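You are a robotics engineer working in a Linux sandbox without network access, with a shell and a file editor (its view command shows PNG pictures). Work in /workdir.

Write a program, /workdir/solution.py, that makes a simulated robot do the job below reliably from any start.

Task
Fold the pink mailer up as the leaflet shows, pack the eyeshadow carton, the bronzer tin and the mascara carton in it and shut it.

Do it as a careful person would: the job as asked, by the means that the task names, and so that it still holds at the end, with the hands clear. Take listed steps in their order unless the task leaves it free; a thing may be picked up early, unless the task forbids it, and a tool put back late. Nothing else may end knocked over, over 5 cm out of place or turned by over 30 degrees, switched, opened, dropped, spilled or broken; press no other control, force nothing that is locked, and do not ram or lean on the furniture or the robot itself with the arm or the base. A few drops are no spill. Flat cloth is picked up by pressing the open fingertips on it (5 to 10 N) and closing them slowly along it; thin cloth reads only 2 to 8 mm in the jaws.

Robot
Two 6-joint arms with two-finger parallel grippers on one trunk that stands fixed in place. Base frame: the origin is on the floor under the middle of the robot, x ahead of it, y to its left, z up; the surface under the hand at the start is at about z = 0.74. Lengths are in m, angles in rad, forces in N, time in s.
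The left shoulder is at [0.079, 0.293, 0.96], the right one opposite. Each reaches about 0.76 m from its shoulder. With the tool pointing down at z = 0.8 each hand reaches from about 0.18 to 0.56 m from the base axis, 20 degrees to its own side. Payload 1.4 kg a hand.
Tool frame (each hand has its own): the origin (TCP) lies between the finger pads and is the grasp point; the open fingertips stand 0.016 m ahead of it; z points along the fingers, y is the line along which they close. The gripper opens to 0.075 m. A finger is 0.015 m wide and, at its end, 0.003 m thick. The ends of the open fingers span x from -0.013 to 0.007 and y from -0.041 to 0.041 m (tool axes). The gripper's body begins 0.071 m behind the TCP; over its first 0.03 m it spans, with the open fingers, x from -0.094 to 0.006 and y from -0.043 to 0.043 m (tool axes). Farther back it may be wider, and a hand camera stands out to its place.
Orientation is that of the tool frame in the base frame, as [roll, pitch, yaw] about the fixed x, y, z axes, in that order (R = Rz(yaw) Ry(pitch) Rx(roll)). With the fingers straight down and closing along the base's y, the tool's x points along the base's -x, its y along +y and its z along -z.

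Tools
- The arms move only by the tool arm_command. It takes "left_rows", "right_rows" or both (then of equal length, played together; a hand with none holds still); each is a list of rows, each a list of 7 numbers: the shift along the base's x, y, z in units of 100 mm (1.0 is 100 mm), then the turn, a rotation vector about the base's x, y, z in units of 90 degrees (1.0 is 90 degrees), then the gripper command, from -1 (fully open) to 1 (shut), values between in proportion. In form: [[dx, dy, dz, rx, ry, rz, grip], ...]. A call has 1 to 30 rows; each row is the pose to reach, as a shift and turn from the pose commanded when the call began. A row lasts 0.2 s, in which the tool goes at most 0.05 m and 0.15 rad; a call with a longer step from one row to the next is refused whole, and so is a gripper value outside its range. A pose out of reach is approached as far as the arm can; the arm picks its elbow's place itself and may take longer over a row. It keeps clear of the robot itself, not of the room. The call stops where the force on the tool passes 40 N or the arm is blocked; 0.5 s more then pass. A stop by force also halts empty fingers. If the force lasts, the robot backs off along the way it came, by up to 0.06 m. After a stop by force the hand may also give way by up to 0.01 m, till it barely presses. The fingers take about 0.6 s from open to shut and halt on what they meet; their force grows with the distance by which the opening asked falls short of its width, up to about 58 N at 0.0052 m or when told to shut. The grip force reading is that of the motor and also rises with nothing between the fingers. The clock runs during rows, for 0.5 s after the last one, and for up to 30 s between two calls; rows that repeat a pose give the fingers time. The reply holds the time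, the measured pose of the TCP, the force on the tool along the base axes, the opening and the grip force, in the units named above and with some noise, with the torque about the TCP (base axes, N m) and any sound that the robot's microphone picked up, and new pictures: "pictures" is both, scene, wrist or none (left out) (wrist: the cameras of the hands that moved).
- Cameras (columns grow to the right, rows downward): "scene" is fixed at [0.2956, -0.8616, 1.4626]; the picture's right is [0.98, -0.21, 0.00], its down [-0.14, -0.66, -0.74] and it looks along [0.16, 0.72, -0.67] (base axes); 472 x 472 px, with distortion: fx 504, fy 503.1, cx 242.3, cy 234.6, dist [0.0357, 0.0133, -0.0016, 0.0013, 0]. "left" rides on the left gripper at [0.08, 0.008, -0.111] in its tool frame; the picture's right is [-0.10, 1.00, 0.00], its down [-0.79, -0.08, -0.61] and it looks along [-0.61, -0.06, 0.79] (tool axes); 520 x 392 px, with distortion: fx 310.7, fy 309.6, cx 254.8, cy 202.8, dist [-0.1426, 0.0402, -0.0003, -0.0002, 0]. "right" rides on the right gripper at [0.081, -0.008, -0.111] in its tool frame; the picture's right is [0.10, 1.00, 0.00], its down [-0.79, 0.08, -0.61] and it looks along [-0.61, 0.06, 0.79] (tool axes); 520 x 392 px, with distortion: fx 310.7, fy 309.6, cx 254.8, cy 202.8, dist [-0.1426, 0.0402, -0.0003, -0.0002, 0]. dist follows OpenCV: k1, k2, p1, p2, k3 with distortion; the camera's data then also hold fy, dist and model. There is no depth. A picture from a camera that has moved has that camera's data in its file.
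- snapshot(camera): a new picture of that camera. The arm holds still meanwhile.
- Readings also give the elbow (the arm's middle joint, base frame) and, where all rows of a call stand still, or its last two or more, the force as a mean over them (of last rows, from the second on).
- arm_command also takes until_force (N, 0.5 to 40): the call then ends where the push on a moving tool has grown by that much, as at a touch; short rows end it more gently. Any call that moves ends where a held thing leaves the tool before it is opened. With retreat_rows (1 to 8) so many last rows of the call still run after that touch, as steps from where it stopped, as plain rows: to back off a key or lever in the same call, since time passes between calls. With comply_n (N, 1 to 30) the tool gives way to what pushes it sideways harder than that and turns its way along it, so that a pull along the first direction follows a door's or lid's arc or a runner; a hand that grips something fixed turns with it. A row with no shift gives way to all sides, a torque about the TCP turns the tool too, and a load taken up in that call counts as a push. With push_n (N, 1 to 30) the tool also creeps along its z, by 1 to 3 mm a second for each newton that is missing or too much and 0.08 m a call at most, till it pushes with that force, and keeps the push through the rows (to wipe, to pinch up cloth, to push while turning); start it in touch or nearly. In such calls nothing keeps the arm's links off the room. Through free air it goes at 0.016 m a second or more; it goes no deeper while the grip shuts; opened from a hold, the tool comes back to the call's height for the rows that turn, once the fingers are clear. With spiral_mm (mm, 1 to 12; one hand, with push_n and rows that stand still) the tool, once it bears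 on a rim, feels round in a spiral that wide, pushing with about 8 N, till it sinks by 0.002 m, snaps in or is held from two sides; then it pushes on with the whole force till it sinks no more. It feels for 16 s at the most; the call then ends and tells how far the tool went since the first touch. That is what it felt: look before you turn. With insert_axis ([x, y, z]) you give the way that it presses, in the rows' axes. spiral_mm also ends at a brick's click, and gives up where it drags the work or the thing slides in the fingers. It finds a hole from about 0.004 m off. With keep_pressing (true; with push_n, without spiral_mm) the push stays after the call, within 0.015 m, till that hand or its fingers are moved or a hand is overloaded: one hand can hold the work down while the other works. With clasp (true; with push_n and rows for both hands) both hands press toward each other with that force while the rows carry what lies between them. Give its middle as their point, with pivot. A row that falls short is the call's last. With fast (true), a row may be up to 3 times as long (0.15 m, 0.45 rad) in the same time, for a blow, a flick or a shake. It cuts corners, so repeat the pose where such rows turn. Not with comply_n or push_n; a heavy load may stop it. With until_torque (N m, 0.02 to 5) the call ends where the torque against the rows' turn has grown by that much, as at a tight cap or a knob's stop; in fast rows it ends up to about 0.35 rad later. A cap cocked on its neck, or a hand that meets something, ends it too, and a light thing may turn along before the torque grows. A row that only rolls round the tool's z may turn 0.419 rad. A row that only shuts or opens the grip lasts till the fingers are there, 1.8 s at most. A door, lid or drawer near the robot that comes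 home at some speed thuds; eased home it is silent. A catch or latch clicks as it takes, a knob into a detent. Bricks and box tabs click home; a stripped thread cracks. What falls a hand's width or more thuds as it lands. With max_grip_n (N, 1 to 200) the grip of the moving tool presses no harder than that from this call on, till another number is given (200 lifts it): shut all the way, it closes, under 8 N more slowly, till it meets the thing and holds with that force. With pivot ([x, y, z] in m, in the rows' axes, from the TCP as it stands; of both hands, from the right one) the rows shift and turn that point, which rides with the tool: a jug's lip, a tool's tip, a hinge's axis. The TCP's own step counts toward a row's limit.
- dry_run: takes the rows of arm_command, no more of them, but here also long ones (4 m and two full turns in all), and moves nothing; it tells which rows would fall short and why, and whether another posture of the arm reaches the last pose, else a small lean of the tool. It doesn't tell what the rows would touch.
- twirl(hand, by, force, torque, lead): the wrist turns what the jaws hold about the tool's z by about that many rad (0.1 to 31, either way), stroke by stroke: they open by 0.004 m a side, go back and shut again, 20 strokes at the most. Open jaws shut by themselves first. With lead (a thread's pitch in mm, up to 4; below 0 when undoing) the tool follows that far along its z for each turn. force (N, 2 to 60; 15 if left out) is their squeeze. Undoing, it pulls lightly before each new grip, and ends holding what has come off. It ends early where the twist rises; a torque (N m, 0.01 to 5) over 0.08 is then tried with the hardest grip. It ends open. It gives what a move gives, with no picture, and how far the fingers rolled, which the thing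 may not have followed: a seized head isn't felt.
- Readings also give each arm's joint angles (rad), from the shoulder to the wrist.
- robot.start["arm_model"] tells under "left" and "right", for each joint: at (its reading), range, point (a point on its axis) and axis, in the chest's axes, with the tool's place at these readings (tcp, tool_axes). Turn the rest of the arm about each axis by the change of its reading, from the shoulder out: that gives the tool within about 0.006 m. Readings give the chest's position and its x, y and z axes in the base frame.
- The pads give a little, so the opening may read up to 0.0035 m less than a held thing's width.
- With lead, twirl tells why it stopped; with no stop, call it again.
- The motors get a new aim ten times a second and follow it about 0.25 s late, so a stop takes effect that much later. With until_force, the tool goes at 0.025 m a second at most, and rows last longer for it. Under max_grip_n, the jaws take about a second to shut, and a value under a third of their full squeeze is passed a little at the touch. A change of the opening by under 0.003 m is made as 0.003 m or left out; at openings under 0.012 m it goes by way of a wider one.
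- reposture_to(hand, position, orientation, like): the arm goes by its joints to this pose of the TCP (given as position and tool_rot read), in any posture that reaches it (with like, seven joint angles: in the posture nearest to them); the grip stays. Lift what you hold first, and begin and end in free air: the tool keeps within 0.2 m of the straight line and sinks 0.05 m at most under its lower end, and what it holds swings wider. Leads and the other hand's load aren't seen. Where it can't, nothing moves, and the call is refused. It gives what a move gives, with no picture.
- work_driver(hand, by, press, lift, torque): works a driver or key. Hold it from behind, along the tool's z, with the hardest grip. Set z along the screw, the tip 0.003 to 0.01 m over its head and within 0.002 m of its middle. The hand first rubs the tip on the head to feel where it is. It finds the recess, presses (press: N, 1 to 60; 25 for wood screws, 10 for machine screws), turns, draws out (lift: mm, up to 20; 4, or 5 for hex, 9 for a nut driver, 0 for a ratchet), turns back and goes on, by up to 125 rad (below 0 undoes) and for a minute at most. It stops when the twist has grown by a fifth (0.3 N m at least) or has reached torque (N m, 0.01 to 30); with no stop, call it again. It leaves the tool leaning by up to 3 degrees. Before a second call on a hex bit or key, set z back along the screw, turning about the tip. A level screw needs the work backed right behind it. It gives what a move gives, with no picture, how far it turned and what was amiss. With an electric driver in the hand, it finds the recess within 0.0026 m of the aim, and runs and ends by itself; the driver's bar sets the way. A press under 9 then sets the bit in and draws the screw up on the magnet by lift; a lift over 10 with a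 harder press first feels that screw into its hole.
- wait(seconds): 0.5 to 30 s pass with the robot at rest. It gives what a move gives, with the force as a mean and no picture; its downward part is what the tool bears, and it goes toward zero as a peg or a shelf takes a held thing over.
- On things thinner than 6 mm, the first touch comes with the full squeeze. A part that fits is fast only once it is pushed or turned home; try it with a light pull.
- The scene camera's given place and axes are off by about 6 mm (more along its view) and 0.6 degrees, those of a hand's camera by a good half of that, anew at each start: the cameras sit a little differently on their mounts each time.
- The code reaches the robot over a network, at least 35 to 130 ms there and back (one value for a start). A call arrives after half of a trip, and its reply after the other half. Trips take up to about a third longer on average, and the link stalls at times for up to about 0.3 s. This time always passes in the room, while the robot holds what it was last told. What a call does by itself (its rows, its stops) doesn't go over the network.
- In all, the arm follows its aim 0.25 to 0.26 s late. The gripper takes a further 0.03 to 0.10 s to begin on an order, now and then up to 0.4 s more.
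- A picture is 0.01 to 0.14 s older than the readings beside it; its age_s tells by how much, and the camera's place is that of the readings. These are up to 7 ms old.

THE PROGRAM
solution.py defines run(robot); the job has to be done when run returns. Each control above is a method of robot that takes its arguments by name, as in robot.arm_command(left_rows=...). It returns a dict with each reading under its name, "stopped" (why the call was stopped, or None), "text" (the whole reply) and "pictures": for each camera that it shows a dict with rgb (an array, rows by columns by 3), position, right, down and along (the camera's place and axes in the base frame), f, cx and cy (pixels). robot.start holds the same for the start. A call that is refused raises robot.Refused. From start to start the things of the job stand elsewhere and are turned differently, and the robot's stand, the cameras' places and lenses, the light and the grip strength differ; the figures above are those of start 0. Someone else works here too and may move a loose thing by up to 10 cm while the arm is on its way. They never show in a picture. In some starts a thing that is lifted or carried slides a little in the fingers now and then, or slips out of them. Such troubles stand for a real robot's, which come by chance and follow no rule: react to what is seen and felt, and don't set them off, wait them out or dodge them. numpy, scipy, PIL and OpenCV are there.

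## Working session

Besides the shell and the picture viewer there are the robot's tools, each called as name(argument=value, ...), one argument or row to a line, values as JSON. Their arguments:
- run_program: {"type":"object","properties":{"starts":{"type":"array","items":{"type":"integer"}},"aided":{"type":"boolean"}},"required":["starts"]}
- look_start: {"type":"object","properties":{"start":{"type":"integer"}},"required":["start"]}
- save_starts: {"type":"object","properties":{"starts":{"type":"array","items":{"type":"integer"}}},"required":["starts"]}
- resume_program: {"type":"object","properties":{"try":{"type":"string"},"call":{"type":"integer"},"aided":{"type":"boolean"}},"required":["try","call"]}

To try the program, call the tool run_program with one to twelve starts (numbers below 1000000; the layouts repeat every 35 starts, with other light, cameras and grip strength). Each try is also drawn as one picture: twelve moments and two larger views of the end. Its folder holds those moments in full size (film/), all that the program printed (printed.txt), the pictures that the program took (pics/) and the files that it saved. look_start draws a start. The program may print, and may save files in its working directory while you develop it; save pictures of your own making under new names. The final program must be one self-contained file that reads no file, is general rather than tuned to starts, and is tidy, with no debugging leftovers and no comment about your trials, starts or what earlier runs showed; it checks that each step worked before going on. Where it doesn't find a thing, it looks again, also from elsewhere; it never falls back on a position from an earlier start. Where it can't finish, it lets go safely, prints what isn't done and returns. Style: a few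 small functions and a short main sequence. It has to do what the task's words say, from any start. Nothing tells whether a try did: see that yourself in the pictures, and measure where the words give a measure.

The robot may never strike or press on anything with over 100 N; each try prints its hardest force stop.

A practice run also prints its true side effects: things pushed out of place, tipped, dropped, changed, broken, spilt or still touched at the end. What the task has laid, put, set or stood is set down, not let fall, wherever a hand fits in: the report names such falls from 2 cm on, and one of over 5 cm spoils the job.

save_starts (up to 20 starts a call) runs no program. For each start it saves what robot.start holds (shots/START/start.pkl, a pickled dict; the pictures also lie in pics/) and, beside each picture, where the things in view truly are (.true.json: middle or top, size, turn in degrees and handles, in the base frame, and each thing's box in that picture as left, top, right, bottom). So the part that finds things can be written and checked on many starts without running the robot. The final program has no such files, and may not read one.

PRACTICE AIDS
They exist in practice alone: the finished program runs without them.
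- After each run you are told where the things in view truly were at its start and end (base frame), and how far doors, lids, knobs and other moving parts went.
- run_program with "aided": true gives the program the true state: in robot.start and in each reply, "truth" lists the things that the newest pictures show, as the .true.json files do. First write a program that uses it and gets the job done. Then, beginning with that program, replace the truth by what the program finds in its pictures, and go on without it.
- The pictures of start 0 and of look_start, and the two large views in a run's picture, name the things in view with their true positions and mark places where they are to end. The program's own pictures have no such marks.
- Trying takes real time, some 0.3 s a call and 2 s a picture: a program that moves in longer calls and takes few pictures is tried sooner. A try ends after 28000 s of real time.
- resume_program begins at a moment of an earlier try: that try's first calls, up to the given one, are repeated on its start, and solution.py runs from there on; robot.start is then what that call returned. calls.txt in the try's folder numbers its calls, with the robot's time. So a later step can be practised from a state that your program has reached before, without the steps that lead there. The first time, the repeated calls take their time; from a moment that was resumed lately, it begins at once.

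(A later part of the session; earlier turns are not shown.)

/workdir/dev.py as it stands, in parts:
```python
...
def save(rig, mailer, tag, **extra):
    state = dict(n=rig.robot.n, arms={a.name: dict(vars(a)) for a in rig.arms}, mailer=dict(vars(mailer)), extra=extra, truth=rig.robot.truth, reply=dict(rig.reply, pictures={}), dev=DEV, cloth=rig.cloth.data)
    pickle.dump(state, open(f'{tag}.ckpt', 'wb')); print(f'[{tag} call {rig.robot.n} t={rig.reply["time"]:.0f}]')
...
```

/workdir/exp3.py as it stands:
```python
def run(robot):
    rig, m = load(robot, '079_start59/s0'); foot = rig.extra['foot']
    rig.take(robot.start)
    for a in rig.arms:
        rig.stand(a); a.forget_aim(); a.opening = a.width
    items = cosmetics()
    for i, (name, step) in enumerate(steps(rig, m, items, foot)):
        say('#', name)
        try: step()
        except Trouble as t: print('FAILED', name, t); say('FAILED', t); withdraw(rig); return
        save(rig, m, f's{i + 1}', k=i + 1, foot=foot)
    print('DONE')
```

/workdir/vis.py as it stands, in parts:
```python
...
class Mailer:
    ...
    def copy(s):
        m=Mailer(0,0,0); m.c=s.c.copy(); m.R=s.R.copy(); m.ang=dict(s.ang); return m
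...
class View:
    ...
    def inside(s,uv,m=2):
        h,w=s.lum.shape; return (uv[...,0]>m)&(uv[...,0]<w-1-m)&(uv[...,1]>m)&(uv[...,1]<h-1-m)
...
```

View /workdir/tmp/ends.png

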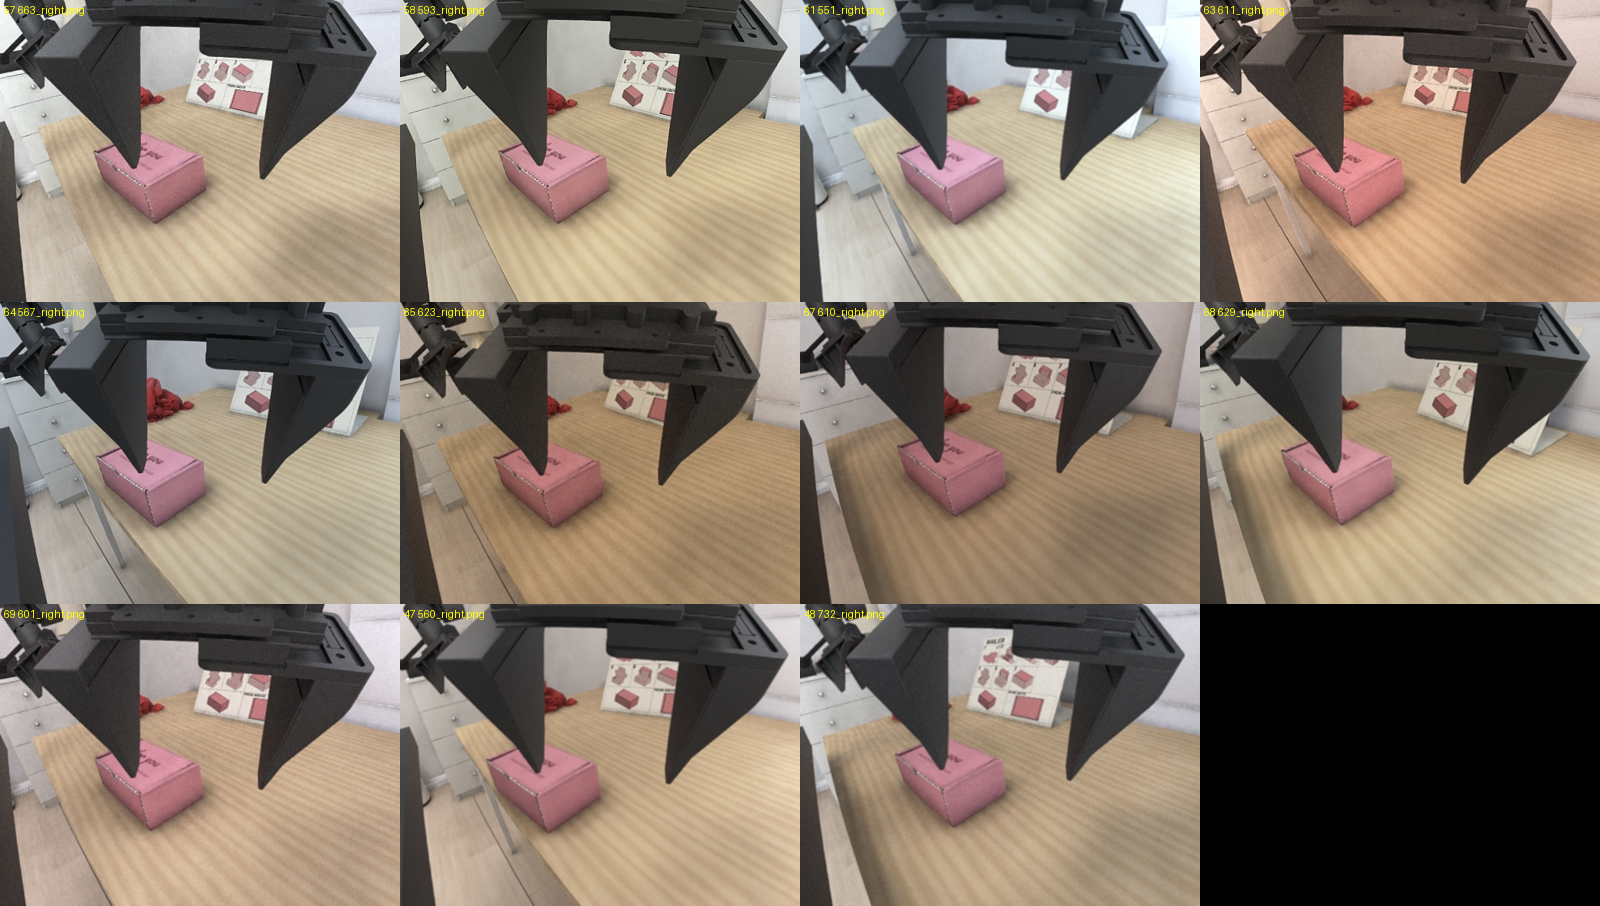

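```bash
cd /workdir && cat > inside.py <<'EOF'
"montage of the last look into the open box, and of the end, for the starts of a run"
import sys, glob, cv2, numpy as np
from PIL import Image, ImageDraw
run=sys.argv[1]; dirs=sorted(glob.glob(f'runs/{run}_start*'))
if len(sys.argv)>2: dirs=[f'runs/{run}_start{s}' for s in sys.argv[2:]]
m=Image.new('RGB',(4*400,((len(dirs)+3)//4)*302)); e=m.copy()
for i,d in enumerate(dirs):
    fs=sorted(glob.glob(d+'/pics/*_left.png')+glob.glob(d+'/pics/*_right.png'),key=lambda p:int(p.split('/')[-1].split('_')[0]))
    def put(M,f):
        im=Image.open(f).convert('RGB').rotate(180).resize((400,302)); ImageDraw.Draw(im).text((4,4),f'{d[-8:]} {f.split("/")[-1]}',fill=(255,255,0)); M.paste(im,((i%4)*400,(i//4)*302))
    put(e,fs[-1])
    for f in fs[::-1]:
        h=cv2.cvtColor(cv2.imread(f),cv2.COLOR_BGR2HSV).astype(int)
        if ((abs(h[...,0]-88)<14)&(h[...,1]>70)).sum()>900 and ((abs(h[...,0]-10)<6)&(h[...,1]>160)).sum()>600: put(m,f); break
m.save('tmp/inside.png'); e.save('tmp/ends.png')
EOF
python3 inside.py 078 57 58 61 63 64 65 67 68 69 47 48
```

```text
(no output)
```

View /workdir/tmp/inside.png

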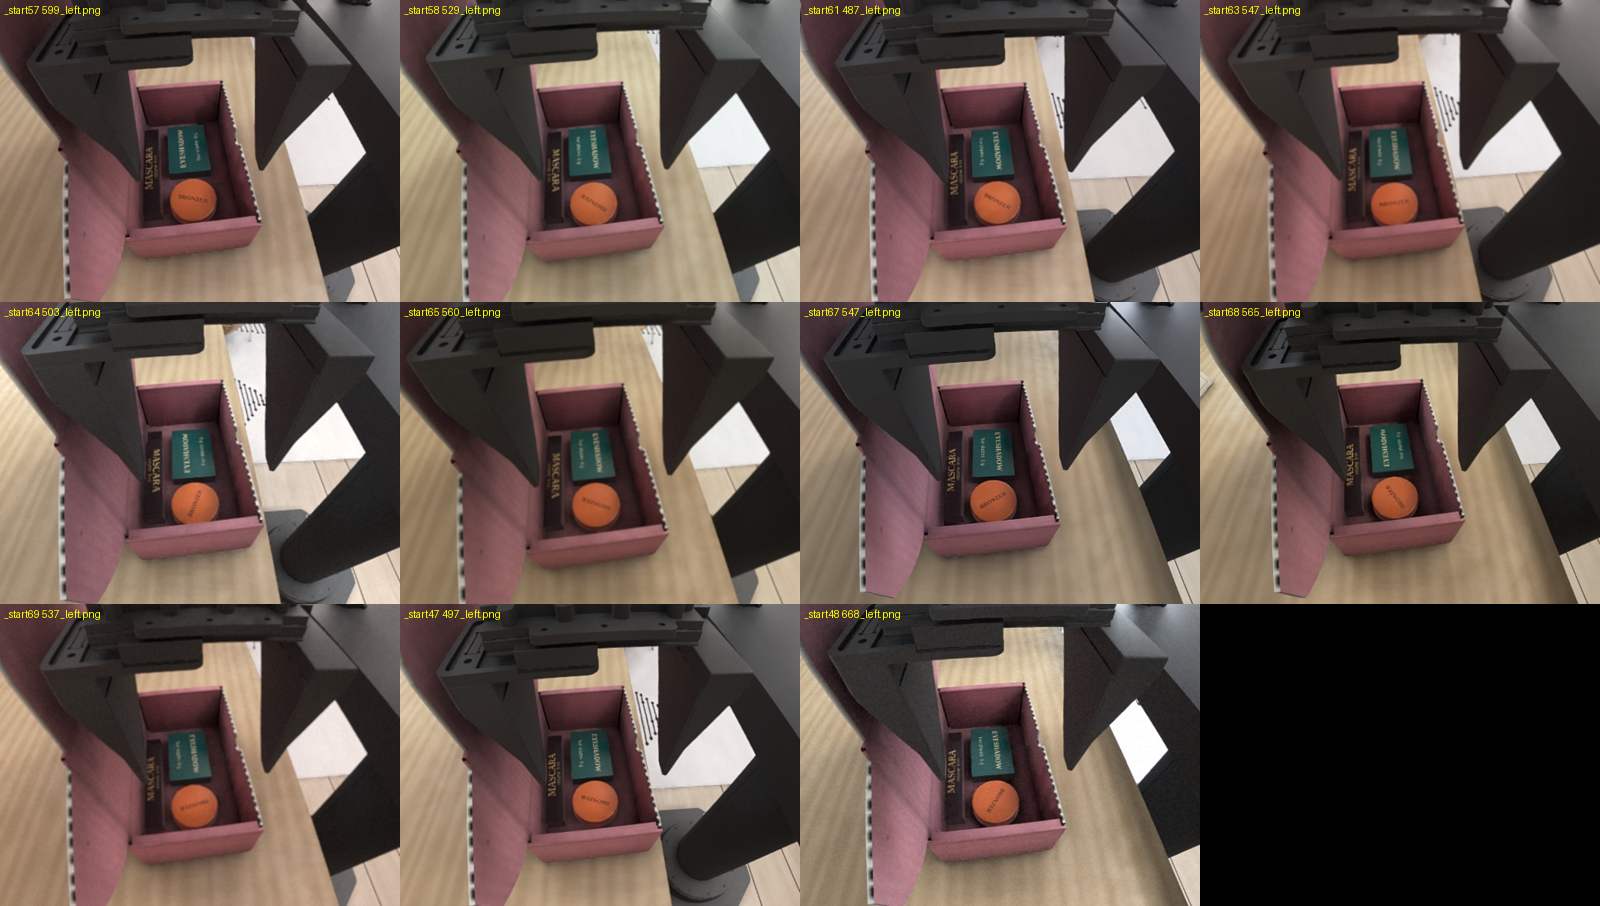

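resume_program(
  try="078_start59",
  call=102,
)

```text
start 59: the program ran to its end; ended at 2035 s after 711 calls; force stops 0; side effects: none; picture: runs/081_start59/film.png
truly, at the start (base frame, m): pink mailer middle [0.324, -0.085, 0.741], turned -91.0 degrees; eyeshadow carton middle [0.242, 0.227, 0.748], turned 122.0 degrees; pink mailer inside top [0.328, -0.085, 0.743], turned -91.0 degrees; bronzer tin middle [0.369, 0.342, 0.748], turned -96.0 degrees; mascara carton middle [0.388, -0.487, 0.749], turned 164.0 degrees; pink mailer right outer wall middle [0.322, -0.219, 0.741], turned to -0.0 degrees (shut 90.0, open 0.0); pink mailer right front ear middle [0.232, -0.204, 0.741], turned to -0.0 degrees (shut 90.0, open 0.0); pink mailer right wall top middle [0.322, -0.258, 0.741], turned to 0.0 degrees (shut 90.0, open 0.0); pink mailer front wall middle [0.232, -0.084, 0.741], turned to 0.0 degrees (shut 90.0, open 0.0); pink mailer left front ear middle [0.235, 0.036, 0.741], turned to -0.0 degrees (shut 90.0, open 0.0); pink mailer left wall top middle [0.326, 0.087, 0.741], turned to 0.0 degrees (shut 90.0, open 0.0); pink mailer left outer wall middle [0.326, 0.049, 0.741], turned to -0.0 degrees (shut 90.0, open 0.0); pink mailer left inner wall middle [0.326, 0.126, 0.741], turned to 0.0 degrees (shut 90.0, open 0.0); pink mailer right inner wall middle [0.321, -0.296, 0.741], turned to 0.0 degrees (shut 90.0, open 0.0); pink mailer right back ear middle [0.413, -0.207, 0.741], turned to 0.0 degrees (shut 90.0, open 0.0); pink mailer back wall middle [0.416, -0.087, 0.741], turned to -0.0 degrees (shut 90.0, open 0.0)
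truly, at the end (base frame, m): pink mailer middle [0.308, -0.01, 0.741], turned -92.0 degrees; eyeshadow carton middle [0.303, -0.04, 0.751], turned -95.0 degrees; bronzer tin middle [0.315, 0.052, 0.751], turned -137.0 degrees; mascara carton middle [0.352, -0.008, 0.752], turned -91.0 degrees; pink mailer right lid wing middle [0.329, -0.102, 0.863], turned to 81.4 degrees (shut 90.0, open 0.0); pink mailer left lid wing middle [0.335, 0.082, 0.863], turned to 77.1 degrees (shut 90.0, open 0.0); pink mailer right wall top middle [0.305, -0.105, 0.813], turned to 89.4 degrees (shut 90.0, open 0.0); pink mailer left wall top middle [0.311, 0.085, 0.812], turned to 93.8 degrees (shut 90.0, open 0.0); pink mailer right outer wall middle [0.305, -0.108, 0.777], turned to 89.6 degrees (shut 90.0, open 0.0); pink mailer left outer wall middle [0.311, 0.088, 0.777], turned to 89.6 degrees (shut 90.0, open 0.0); pink mailer right inner wall middle [0.305, -0.101, 0.778], turned to 90.0 degrees (shut 90.0, open 0.0); pink mailer left inner wall middle [0.311, 0.081, 0.777], turned to 85.6 degrees (shut 90.0, open 0.0); pink mailer tuck flap middle [0.318, -0.01, 0.925], turned to 74.9 degrees (shut 90.0, open 0.0); pink mailer lid middle [0.358, -0.012, 0.867], turned to 8.7 degrees (shut 90.0, open 0.0); pink mailer front wall middle [0.252, -0.008, 0.777], turned to 90.5 degrees (shut 90.0, open 0.0); pink mailer back wall middle [0.365, -0.012, 0.777], turned to 89.3 degrees (shut 90.0, open 0.0)
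truly, parts that move: pink mailer right outer wall turns from 90 (shut) to 0 (open) degrees: -0 at the start, -0 to 90.4 on the way, 89.6 at the end; pink mailer right front ear turns from 90 (shut) to 0 (open) degrees: -0 at the start, -25.7 to 159.5 on the way, 89.5 at the end; pink mailer right wall top turns from 90 (shut) to 0 (open) degrees: 0 at the start, -0.1 to 99.4 on the way, 89.4 at the end; pink mailer front wall turns from 90 (shut) to 0 (open) degrees: 0 at the start, 0 to 145.9 on the way, 90.5 at the end; pink mailer left front ear turns from 90 (shut) to 0 (open) degrees: -0 at the start, -25.7 to 156 on the way, 89.5 at the end; pink mailer left wall top turns from 90 (shut) to 0 (open) degrees: 0 at the start, -0.2 to 95 on the way, 93.8 at the end; pink mailer left outer wall turns from 90 (shut) to 0 (open) degrees: -0 at the start, -0.2 to 90.5 on the way, 89.6 at the end; pink mailer left inner wall turns from 90 (shut) to 0 (open) degrees: 0 at the start, 0 to 110.1 on the way, 85.6 at the end
RESUME MISMATCH 0.0015000000000000013
[s1 call 83 t=239]
[s2 call 238 t=667]
[s3 call 275 t=772]
[s4 call 351 t=1005]
[s5 call 389 t=1094]
[s6 call 450 t=1245]
[s7 call 495 t=1334]
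[s8 call 523 t=1393]
[s9 call 545 t=1430]
[s10 call 591 t=1553]
606 TROUBLE the front wall is not in the fingers
621 TROUBLE left hand out of reach, approached as far as the arm can: row 22 (row 22: the arm would meet the other
[s11 call 764 t=2035]
DONE
```

```bash
cd /workdir; cut -c1-210 runs/081_start59/log.txt
```

```text
# making room for the blank
60 items [ 389. -477.  165.] [315. 439. 111.] [257. 350. 166.] @324,-85,0,-91,0 eyes=242,227,8,122,0 bron=369,342,8,-96,0 masc=388,-487,9,164,0
68 picked bronzer tin w51.4 h3.4 
70 set bronzer tin w51.4 e[-1.  0.  4.] 
80 items [ 389. -477.  165.] [314. 436. 109.] [314. 347.  79.] 
83 == 317,-78,-90 err -1,-0,1.2 | 
# the front wall
87 dragged l[-159.  -58.    3.] e[-7.  5.  3.] r[152.  60.   0.] e[ 0. -3.  0.] 
92 == 375,3,-133 err 57,81,-42.4 | 
102 down -15 r[ 21. -84.   2.] e[-1.  5.  1.] shut 73.1 r[ 21. -84.   2.] e[-1.  5.  1.] > w 0.0 r[ 18. -65.   4.] e[ -4.  17. -19.] 
108 == 372,6,-133 err 54,84,-42.4 | 
118 down -15 r[ 21. -82.   2.] e[-1.  7.  1.] shut 73.1 r[ 21. -83.   2.] e[-1.  6.  1.] > w 31.8 r[ 20. -71.  12.] e[ -2.  11. -11.] 
124 == 369,11,-133 err 50,89,-42.3 | 
133 down -12 r[ 20. -86.   2.] e[-2.  2.  1.] shut 73.5 r[ 20. -86.   2.] e[-2.  2.  1.] > w 38.8 r[ 19. -74.  14.] e[-3.  8. -9.] 
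139 == 366,13,-133 err 47,91,-42.5 | 
142 dragged l[-154.  -65.    2.] e[-2. -2.  2.] r[153.  67.   1.] e[1. 4. 1.] 
147 == 368,7,-132 err 50,84,-41.1 | 
156 down -12 r[ 21. -85.   2.] e[-1.  3.  0.] shut 73.5 r[ 21. -85.   2.] e[-1.  3.  0.] > w 25.2 r[ 19. -71.  11.] e[ -3.  11. -12.] 
162 == 356,7,-138 err 38,85,-47.3 | 
165 dragged l[-151.  -72.    1.] e[ 1. -9.  1.] r[152.  66.   2.] e[-0.  3.  2.] 
170 == 372,2,-129 err 53,79,-38.4 | 
178 down -9 r[ 21. -86.   2.] e[-1.  2.  0.] shut 72.4 r[ 21. -87.   2.] e[-1.  2.  1.] > w 15.7 r[ 19. -72.   9.] e[ -3.   9. -14.] 
184 == 371,0,-129 err 53,78,-37.7 | 
192 down -9 r[ 22. -86.   2.] e[-0.  2.  1.] shut 73.5 r[ 21. -87.   2.] e[-0.  2.  1.] > w 46.2 r[ 20. -76.  16.] e[-2.  6. -7.] 
198 == 363,6,-129 err 45,83,-38.4 | 
207 down -12 r[ 22. -84.   2.] e[0. 4. 1.] shut 73.1 r[ 22. -85.   2.] e[0. 3. 1.] > w 67.2 r[ 21. -82.  23.] e[-1.  0. -0.] 
213 == 366,4,-129 err 48,82,-38.4 | 
220 down -6 r[ 22. -84.   1.] e[0. 1. 0.] shut 69.3 r[ 22. -83.   1.] e[-0.  2.  0.] > w 60.5 r[ 21. -80.  21.] e[-1. -4. -1.] 
226 == 367,3,-129 err 49,81,-38.4 | 
231 front l[-56. -22.  30.] e[ -1. -10.   2.] 
238 == 368,3,-130 err 50,81,-38.6 | 
# the back wall
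241 pinched 2.4 l[ -1. -60.  45.] e[-1. -1. -2.] 
248 == 343,-1,-117 err 25,76,-26.2 | 
251 pinched 2.4 l[ -1. -61.  45.] e[-1. -2. -2.] 
259 == 342,8,-115 err 24,86,-24.4 | 
268 pressed r[63.  5. 44.] e[ 1. -5. 10.] 
275 == 346,7,-112 err 28,85,-21.2 | 
# the ears
278 pinched 2.4 l[ -1. -67.  43.] e[-1.  6. -1.] 
285 == 429,0,-90 err 110,78,1.2 | 
289 left front ear l[-62. -38.  20.] e[ 0. -3. -0.] 
296 == 430,0,-90 err 111,78,1.1 | 
300 right front ear r[ 61. -42.  26.] e[-1. -3. -0.] 
307 == 429,1,-90 err 110,78,1.1 | 
310 pinched 2.4 l[ -3. -70.  43.] e[-3. -1. -3.] 
317 == 378,-3,-90 err 60,75,0.6 | 
322 left back ear l[-59.  39.  22.] e[3. 5. 5.] 
329 == 377,-2,-90 err 59,75,0.8 | 
333 right back ear r[59. 42. 28.] e[-3.  4.  5.] 
340 == 377,-3,-90 err 59,75,0.7 | 
351 == 375,-3,-90 err 57,75,0.6 | 
# the outer side walls
354 pinched 2.4 l[ 23. -62.  44.] e[-2. -1. -3.] 
362 == 425,7,-89 err 107,85,2.0 | 
370 == 427,9,-89 err 109,87,1.9 | 
373 pinched 2.4 r[-25. -59.  46.] e[ 0. -1. -1.] 
381 == 423,-14,-90 err 105,63,1.3 | 
389 == 425,-17,-90 err 107,61,1.1 | 
# the inner side walls
392 pinched 2.4 l[ -3. -60.  44.] e[-3. -2. -3.] 
399 == 430,-3,-90 err 112,75,1.0 | 
406 rolled w34.7 l[-81.  16.  21.] e[ 6. -0.  4.] 
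412 G18 w8.8 a-0.0 b0.0 u248.1 z0.0 c0 | w17.8 a-0.0 b0.0 u248.1 z0.0 c0 l[-94.  17.  21.] e[-1. -0.  1.] 
417 G7 w9.1 a-0.0 b0.0 u248.1 z0.0 c0 | w9.1 a-0.0 b0.0 u248.1 z0.0 c2 | seated w17.8 a-0.0 b0.0 u248.1 z0.0 c2 l[-93.  10.   4.] e[ 1. -6. -6.] 
424 == 431,-2,-90 err 112,75,0.8 | 
431 rolled w34.7 r[84. 16. 20.] e[-3.  0.  3.] 
438 G24 w8.8 a-0.0 b0.0 u248.1 z0.0 c2 | w17.8 a-0.0 b0.0 u248.1 z0.0 c2 r[93. 14. 20.] e[ 2. -2. -0.] 
443 G7 w9.5 a-0.0 b0.0 u248.1 z0.0 c2 | w9.5 a-0.0 b0.0 u248.1 z0.0 c4 | seated w18.5 a-0.0 b0.0 u248.1 z0.0 c4 r[95.  6.  7.] e[  1. -10.  -3.] 
450 == 431,-2,-90 err 113,76,1.1 | 
# packing the mascara carton
453 pinched 2.4 l[ -1. -58.  43.] e[-1. -2. -4.] 
460 == 382,-2,-91 err 64,76,0.4 | 
468 items [ 388. -476.  165.] [314. 437. 109.] [314. 347. 171.] 
476 picked mascara carton w19.2 h3.5 
481 set mascara carton w19.2 e[-4. -0.  2.] 
486 inside mascara carton 0.28 [ 0 37] 
489 == 382,-1,-90 err 64,77,0.5 | 
492 inside mascara carton 0.31 [24. 40.] 
495 == 382,-1,-90 err 64,77,0.5 | 
# packing the eyeshadow carton
503 items [314. 436. 109.] [314. 346.  81.] 
510 picked eyeshadow carton w51.1 h3.8 
515 set eyeshadow carton w51.1 e[ 1. -2.  2.] 
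520 inside eyeshadow carton 2.09 [ 34. -10.] 
523 == 377,-3,-88 err 59,75,3.0 | 
# packing the bronzer tin
525 items [315. 347.  79.] 
532 picked bronzer tin w52.5 h3.5 
537 set bronzer tin w52.5 e[ 2. -3.  2.] 
542 inside bronzer tin 1.16 [-43. -11.] 
545 == 375,-3,-86 err 57,75,4.8 | 
# the lid's wings and flap
551 left wing l[-51.  40. 119.] e[-1.  0. -2.] 
559 == 374,-1,-86 err 56,76,4.9 | 
565 right wing r[ 49.  39. 122.] e[0. 1. 1.] 
573 == 379,1,-90 err 61,79,1.1 | 
581 flap bent 2.4 r[ 26.  66. 182.] e[ 1. -1.  4.] 
591 == 380,1,-92 err 61,79,-0.6 | 
# shutting the lid
596 lid down r[-40.  -9. 108.] e[-5. 44. 31.] 
603 == 300,-6,-92 err -18,72,-1.1 | 
606 pinched 0.0 l[  1. -37.  72.] e[ 1. 13. 26.] 
606 TROUBLE the front wall is not in the fingers 
IK right 9mm 2deg [ 0.279 -0.315  1.039] [-0.3  -0.15  1.66  1.51  1.15 -1.01]
618 == 319,-82,-82 err 0,-4,8.9 | 
621 FAULT left hand out of reach, approached as far as the arm can: row 22 (row 22: the arm would meet the other arm; short by 0.026 m and 0.07 rad) [[1.11, 0.84, 0.94, 1.29, 1.42, -0.31]]
621 TROUBLE left hand out of reach, approached as far as the arm can: row 22 (row 22: the arm would meet the other arm; short by 0.026 m and 0.07 rad) 
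IK right 8mm 2deg [ 0.279 -0.316  1.039] [-0.3  -0.15  1.67  1.51  1.14 -1.  ]
631 == 339,-57,-90 err 21,20,1.2 | 
634 pinched 2.4 l[ -3. -50.  46.] e[-3.  2. -1.] 
641 == 377,-14,-90 err 59,64,0.8 | 
644 pinched 2.4 l[ -1. -56.  44.] e[-1.  0. -3.] 
651 == 391,2,-85 err 73,80,6.3 | 
654 pinched 2.4 l[ -1. -54.  43.] e[-1.  1. -4.] 
662 == 380,-3,-90 err 62,74,1.0 | 
667 lid down r[-39.  -6. 106.] e[-4. 48. 31.] 
674 == 294,-7,-90 err -24,71,0.6 | 
678 pinched 3.2 l[ -2. -50.  46.] e[-2.  0. -0.] 
685 == 379,-1,-90 err 61,77,0.6 | 
690 lid down r[-37.  -4. 107.] e[-2. 47. 28.] 
697 == 307,-6,-91 err -11,72,0.3 | 
700 pinched 2.8 l[ -2. -46.  47.] e[-2.  5.  0.] 
707 == 382,-9,-88 err 64,68,3.0 | 
712 lid down r[-38.  -7. 107.] e[-3. 47. 32.] 
719 == 300,-20,-88 err -18,58,3.3 | 
723 pinched 3.8 l[ -2. -51.  44.] e[-2. -0. -2.] 
730 == 379,-1,-90 err 61,77,1.2 | 
735 lid down r[-38.  -7. 107.] e[-3. 46. 31.] 
742 == 300,-9,-90 err -18,68,1.3 | 
745 pinched 2.4 l[ -1. -50.  49.] e[-1.  1.  2.] 
752 == 380,2,-90 err 62,80,1.1 | 
757 lid down r[-38.  -6. 107.] e[-3. 48. 31.] 
764 == 301,-6,-91 err -17,72,0.0 | 
```

```bash
cd /workdir && ls src && cat src/7*.py
```

```text
10_arm.py
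20_model.py
30_vision.py
32_track.py
35_travel.py
40_calib.py
50_fold.py
55_sides.py
60_items.py
70_lid.py
90_main.py


# ------------------------------------------------------------------------------ the lid

def hold_box(rig, arm, mailer):
    """The other hand pinches the front wall and presses the box down by it."""
    holder = rig.other(arm)
    loose = place(mailer, (39 * holder.side, -56.5, 36), leaned(sided(holder, 0, 0, 0), 38), 0.03)
    travel(rig, holder, mailer, raised(loose, 0.07), max_grip_n=30)
    rig.move({holder: [loose]})
    rig.move({holder: [loose._replace(opening=SHUT)]}, rest=5)
    hold = loose._replace(opening=SHUT, push=-12 * UP)
    rig.move({holder: [hold]})
    return hold


def leave_box(rig, holder, hold):
    loose = Goal(hold.p, hold.R, 0.03)
    rig.move({holder: [loose._replace(opening=SHUT), loose]}, rest=2)
    rig.move({holder: [loose._replace(p=loose.p - 0.03 * loose.R[:, 2] + 0.03 * UP)]})


WING_AIMS = ((0, 180, 59, 273), (45, 185, 59, 278), (95, 165, 58, 255), (150, 139, 70, 236))


def fold_wing(rig, arm, mailer):
    name = arm.name + ' wing'

    def goal(angle, force=0, gap=0):
        give = {name: angle, 'lid': mailer.fold['lid'] + 2 * force * cos(angle)}
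        return behind(mailer, give, name, (131 * arm.side, 174), sided(arm, *between(angle, WING_AIMS)), force, gap)

    hold = hold_box(rig, arm, mailer)
    first = goal(min(mailer.fold[name], 60), 0, 16)
    travel(rig, arm, mailer, aside(mailer, first, (45 * arm.side, 0, 20)), max_grip_n=30)
    push_along(rig, arm, [first] + [goal(angle, 2.4) for angle in np.linspace(mailer.fold[name], 152, 9)], hold)
    tr(rig, name + ' ' + where(arm, mailer))
    rig.wait(8)
    path = [goal(angle) for angle in (125, 105, 85, 70)]
    push_along(rig, arm, path + [aside(mailer, path[-1], (60 * arm.side, 0, 20))], hold)
    mailer.fold[name] = 90
    leave_box(rig, rig.other(arm), hold)


def fold_flap(rig, arm, mailer):
    """Takes the tuck flap by its corner and bends it forward, while the lid leans back a little."""
    def goal(lid, flap, opening=SHUT, back=0):
        R, t = (each[NAMES.index('flap')] for each in mailer.folded({'lid': lid, 'flap': flap}).frames())
        axes = facing(R @ (-arm.side * sin(48), -cos(48), 0), R @ (arm.side * cos(48), -sin(48), 0))
        return Goal(t + R @ (25 * arm.side, 273, 0) / 1000 - back * axes[:, 2], axes, opening)

    hold = hold_box(rig, arm, mailer)
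    lid, flap = mailer.fold['lid'], mailer.fold['flap']
    travel(rig, arm, mailer, goal(lid, flap, 0.05, 0.07), max_grip_n=25)
    rig.move({arm: [goal(lid, flap, 0.05)]})
    rig.move({arm: [goal(lid, flap)]}, rest=5)
    rig.move({arm: [goal(min(78 - angle, -angle / 8), angle) for angle in np.linspace(flap, 104, 5)[1:]]})
    tr(rig, f'flap bent {arm.width * 1000:.1f} ' + where(arm, mailer))
    rig.wait(8)
    rig.move({arm: [goal(-12, 80), goal(-4, 60)]})
    rig.move({arm: [goal(-4, 60, 0.03)]}, rest=2)
    rig.move({arm: [goal(-4, 60, 0.03, 0.06)]})
    mailer.fold.update(lid=-4, flap=57)
    leave_box(rig, rig.other(arm), hold)


def fold_lid_edges(rig, mailer):
    for arm in rig.arms:
        name = arm.name + ' wing'
        persist(rig, mailer, lambda: fold_wing(rig, arm, mailer), lambda: mailer.fold[name] > 83, [name], HOME)
    persist(rig, mailer, lambda: fold_flap(rig, rig.right, mailer), lambda: mailer.fold['flap'] > 45, ['lid', 'flap'], HOME)


# as the lid comes down: its angle, the flap's, the fingers' tilt toward the back, and the rear fingertip's gap to the lid
TUCK = ((0, 56, 8, 16), (8, 80, 5, 12), (16, 102, 2, 5), (27, 116, 2, 0), (40, 120, 10, 0), (52, 120, 22, 0), (65, 118, 33, 0))
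# and from there on: the lid's angle, the fingers' tilt, their opening and the force
DOWN = ((69, 20, 0.05, 4), (72, 0, 0.06, 5), (80, -3, 0.065, 7), (90, -3, 0.065, 12))


def tilted(arm, mailer, tilt):
    """The line from the front fingertip to the rear one, and the hand's axes."""
    across = mailer.R @ (0, cos(tilt), sin(tilt))
    return across, leaned(facing(np.cross(across, mailer.R[:, 0]), arm.side * mailer.R[:, 0]), 25)


def over_corner(arm, mailer, lid, flap, tilt, gap):
    """The goal of two fingertips that straddle the corner between lid and flap."""
    bent, (across, axes) = mailer.folded({'lid': lid, 'flap': flap}), tilted(arm, mailer, tilt)
    front, normal = bent.on('flap', (-35 * arm.side, 277, -2)), bent.frames()[0][NAMES.index('lid'), :, 2]
    opening = (bent.on('lid', (0, 237, -2 - gap)) - front) @ normal / (across @ normal)
    return Goal(front + across * opening / 2, axes, opening, -3 * UP)


def on_lid(arm, mailer, lid, tilt, opening, force):
    across, axes = tilted(arm, mailer, tilt)
    rear = mailer.folded({'lid': lid}).on('lid', (-35 * arm.side, 205, -2))
    return Goal(rear - across * opening / 2, axes, opening, -force * UP)


def shut_lid(rig, arm, mailer):
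    """Pinches the flap in and brings the lid down with it, while the other hand backs the box."""
    other, lid = rig.other(arm), mailer.fold['lid']
    stop = place(mailer, (62 * other.side, 62, 22), sided(other, 199, 59, 288))
    away = [aside(mailer, stop, (0, 9, 0)), aside(mailer, stop, (45 * other.side, 22, 12))]
    travel(rig, other, mailer, away[1])
    rig.move({other: [away[0], stop]})
    path = [over_corner(arm, mailer, max(angle, lid + 2 * k), *rest) for k, (angle, *rest) in enumerate(TUCK) if lid < 55]
    path += [on_lid(arm, mailer, *knot) for knot in DOWN]
    travel(rig, arm, mailer, aside(mailer, path[0], (0, 0, 25)), max_grip_n=30)
    rig.move({arm: path}, step=0.008)
    tr(rig, 'lid down ' + where(arm, mailer))
    rig.wait(10)
    rig.move({arm: [aside(mailer, path[-1], (0, 0, height)) for height in (2, 70)]})
    mailer.fold.update(lid=90, flap=90)
    rig.move({other: away})


def shut(rig, mailer):
    def is_shut():
        return mailer.fold['back'] + mailer.fold['lid'] > 174 and mailer.fold['flap'] > 78

    persist(rig, mailer, lambda: shut_lid(rig, rig.right, mailer), is_shut, ['lid', 'flap'], HOME)
```

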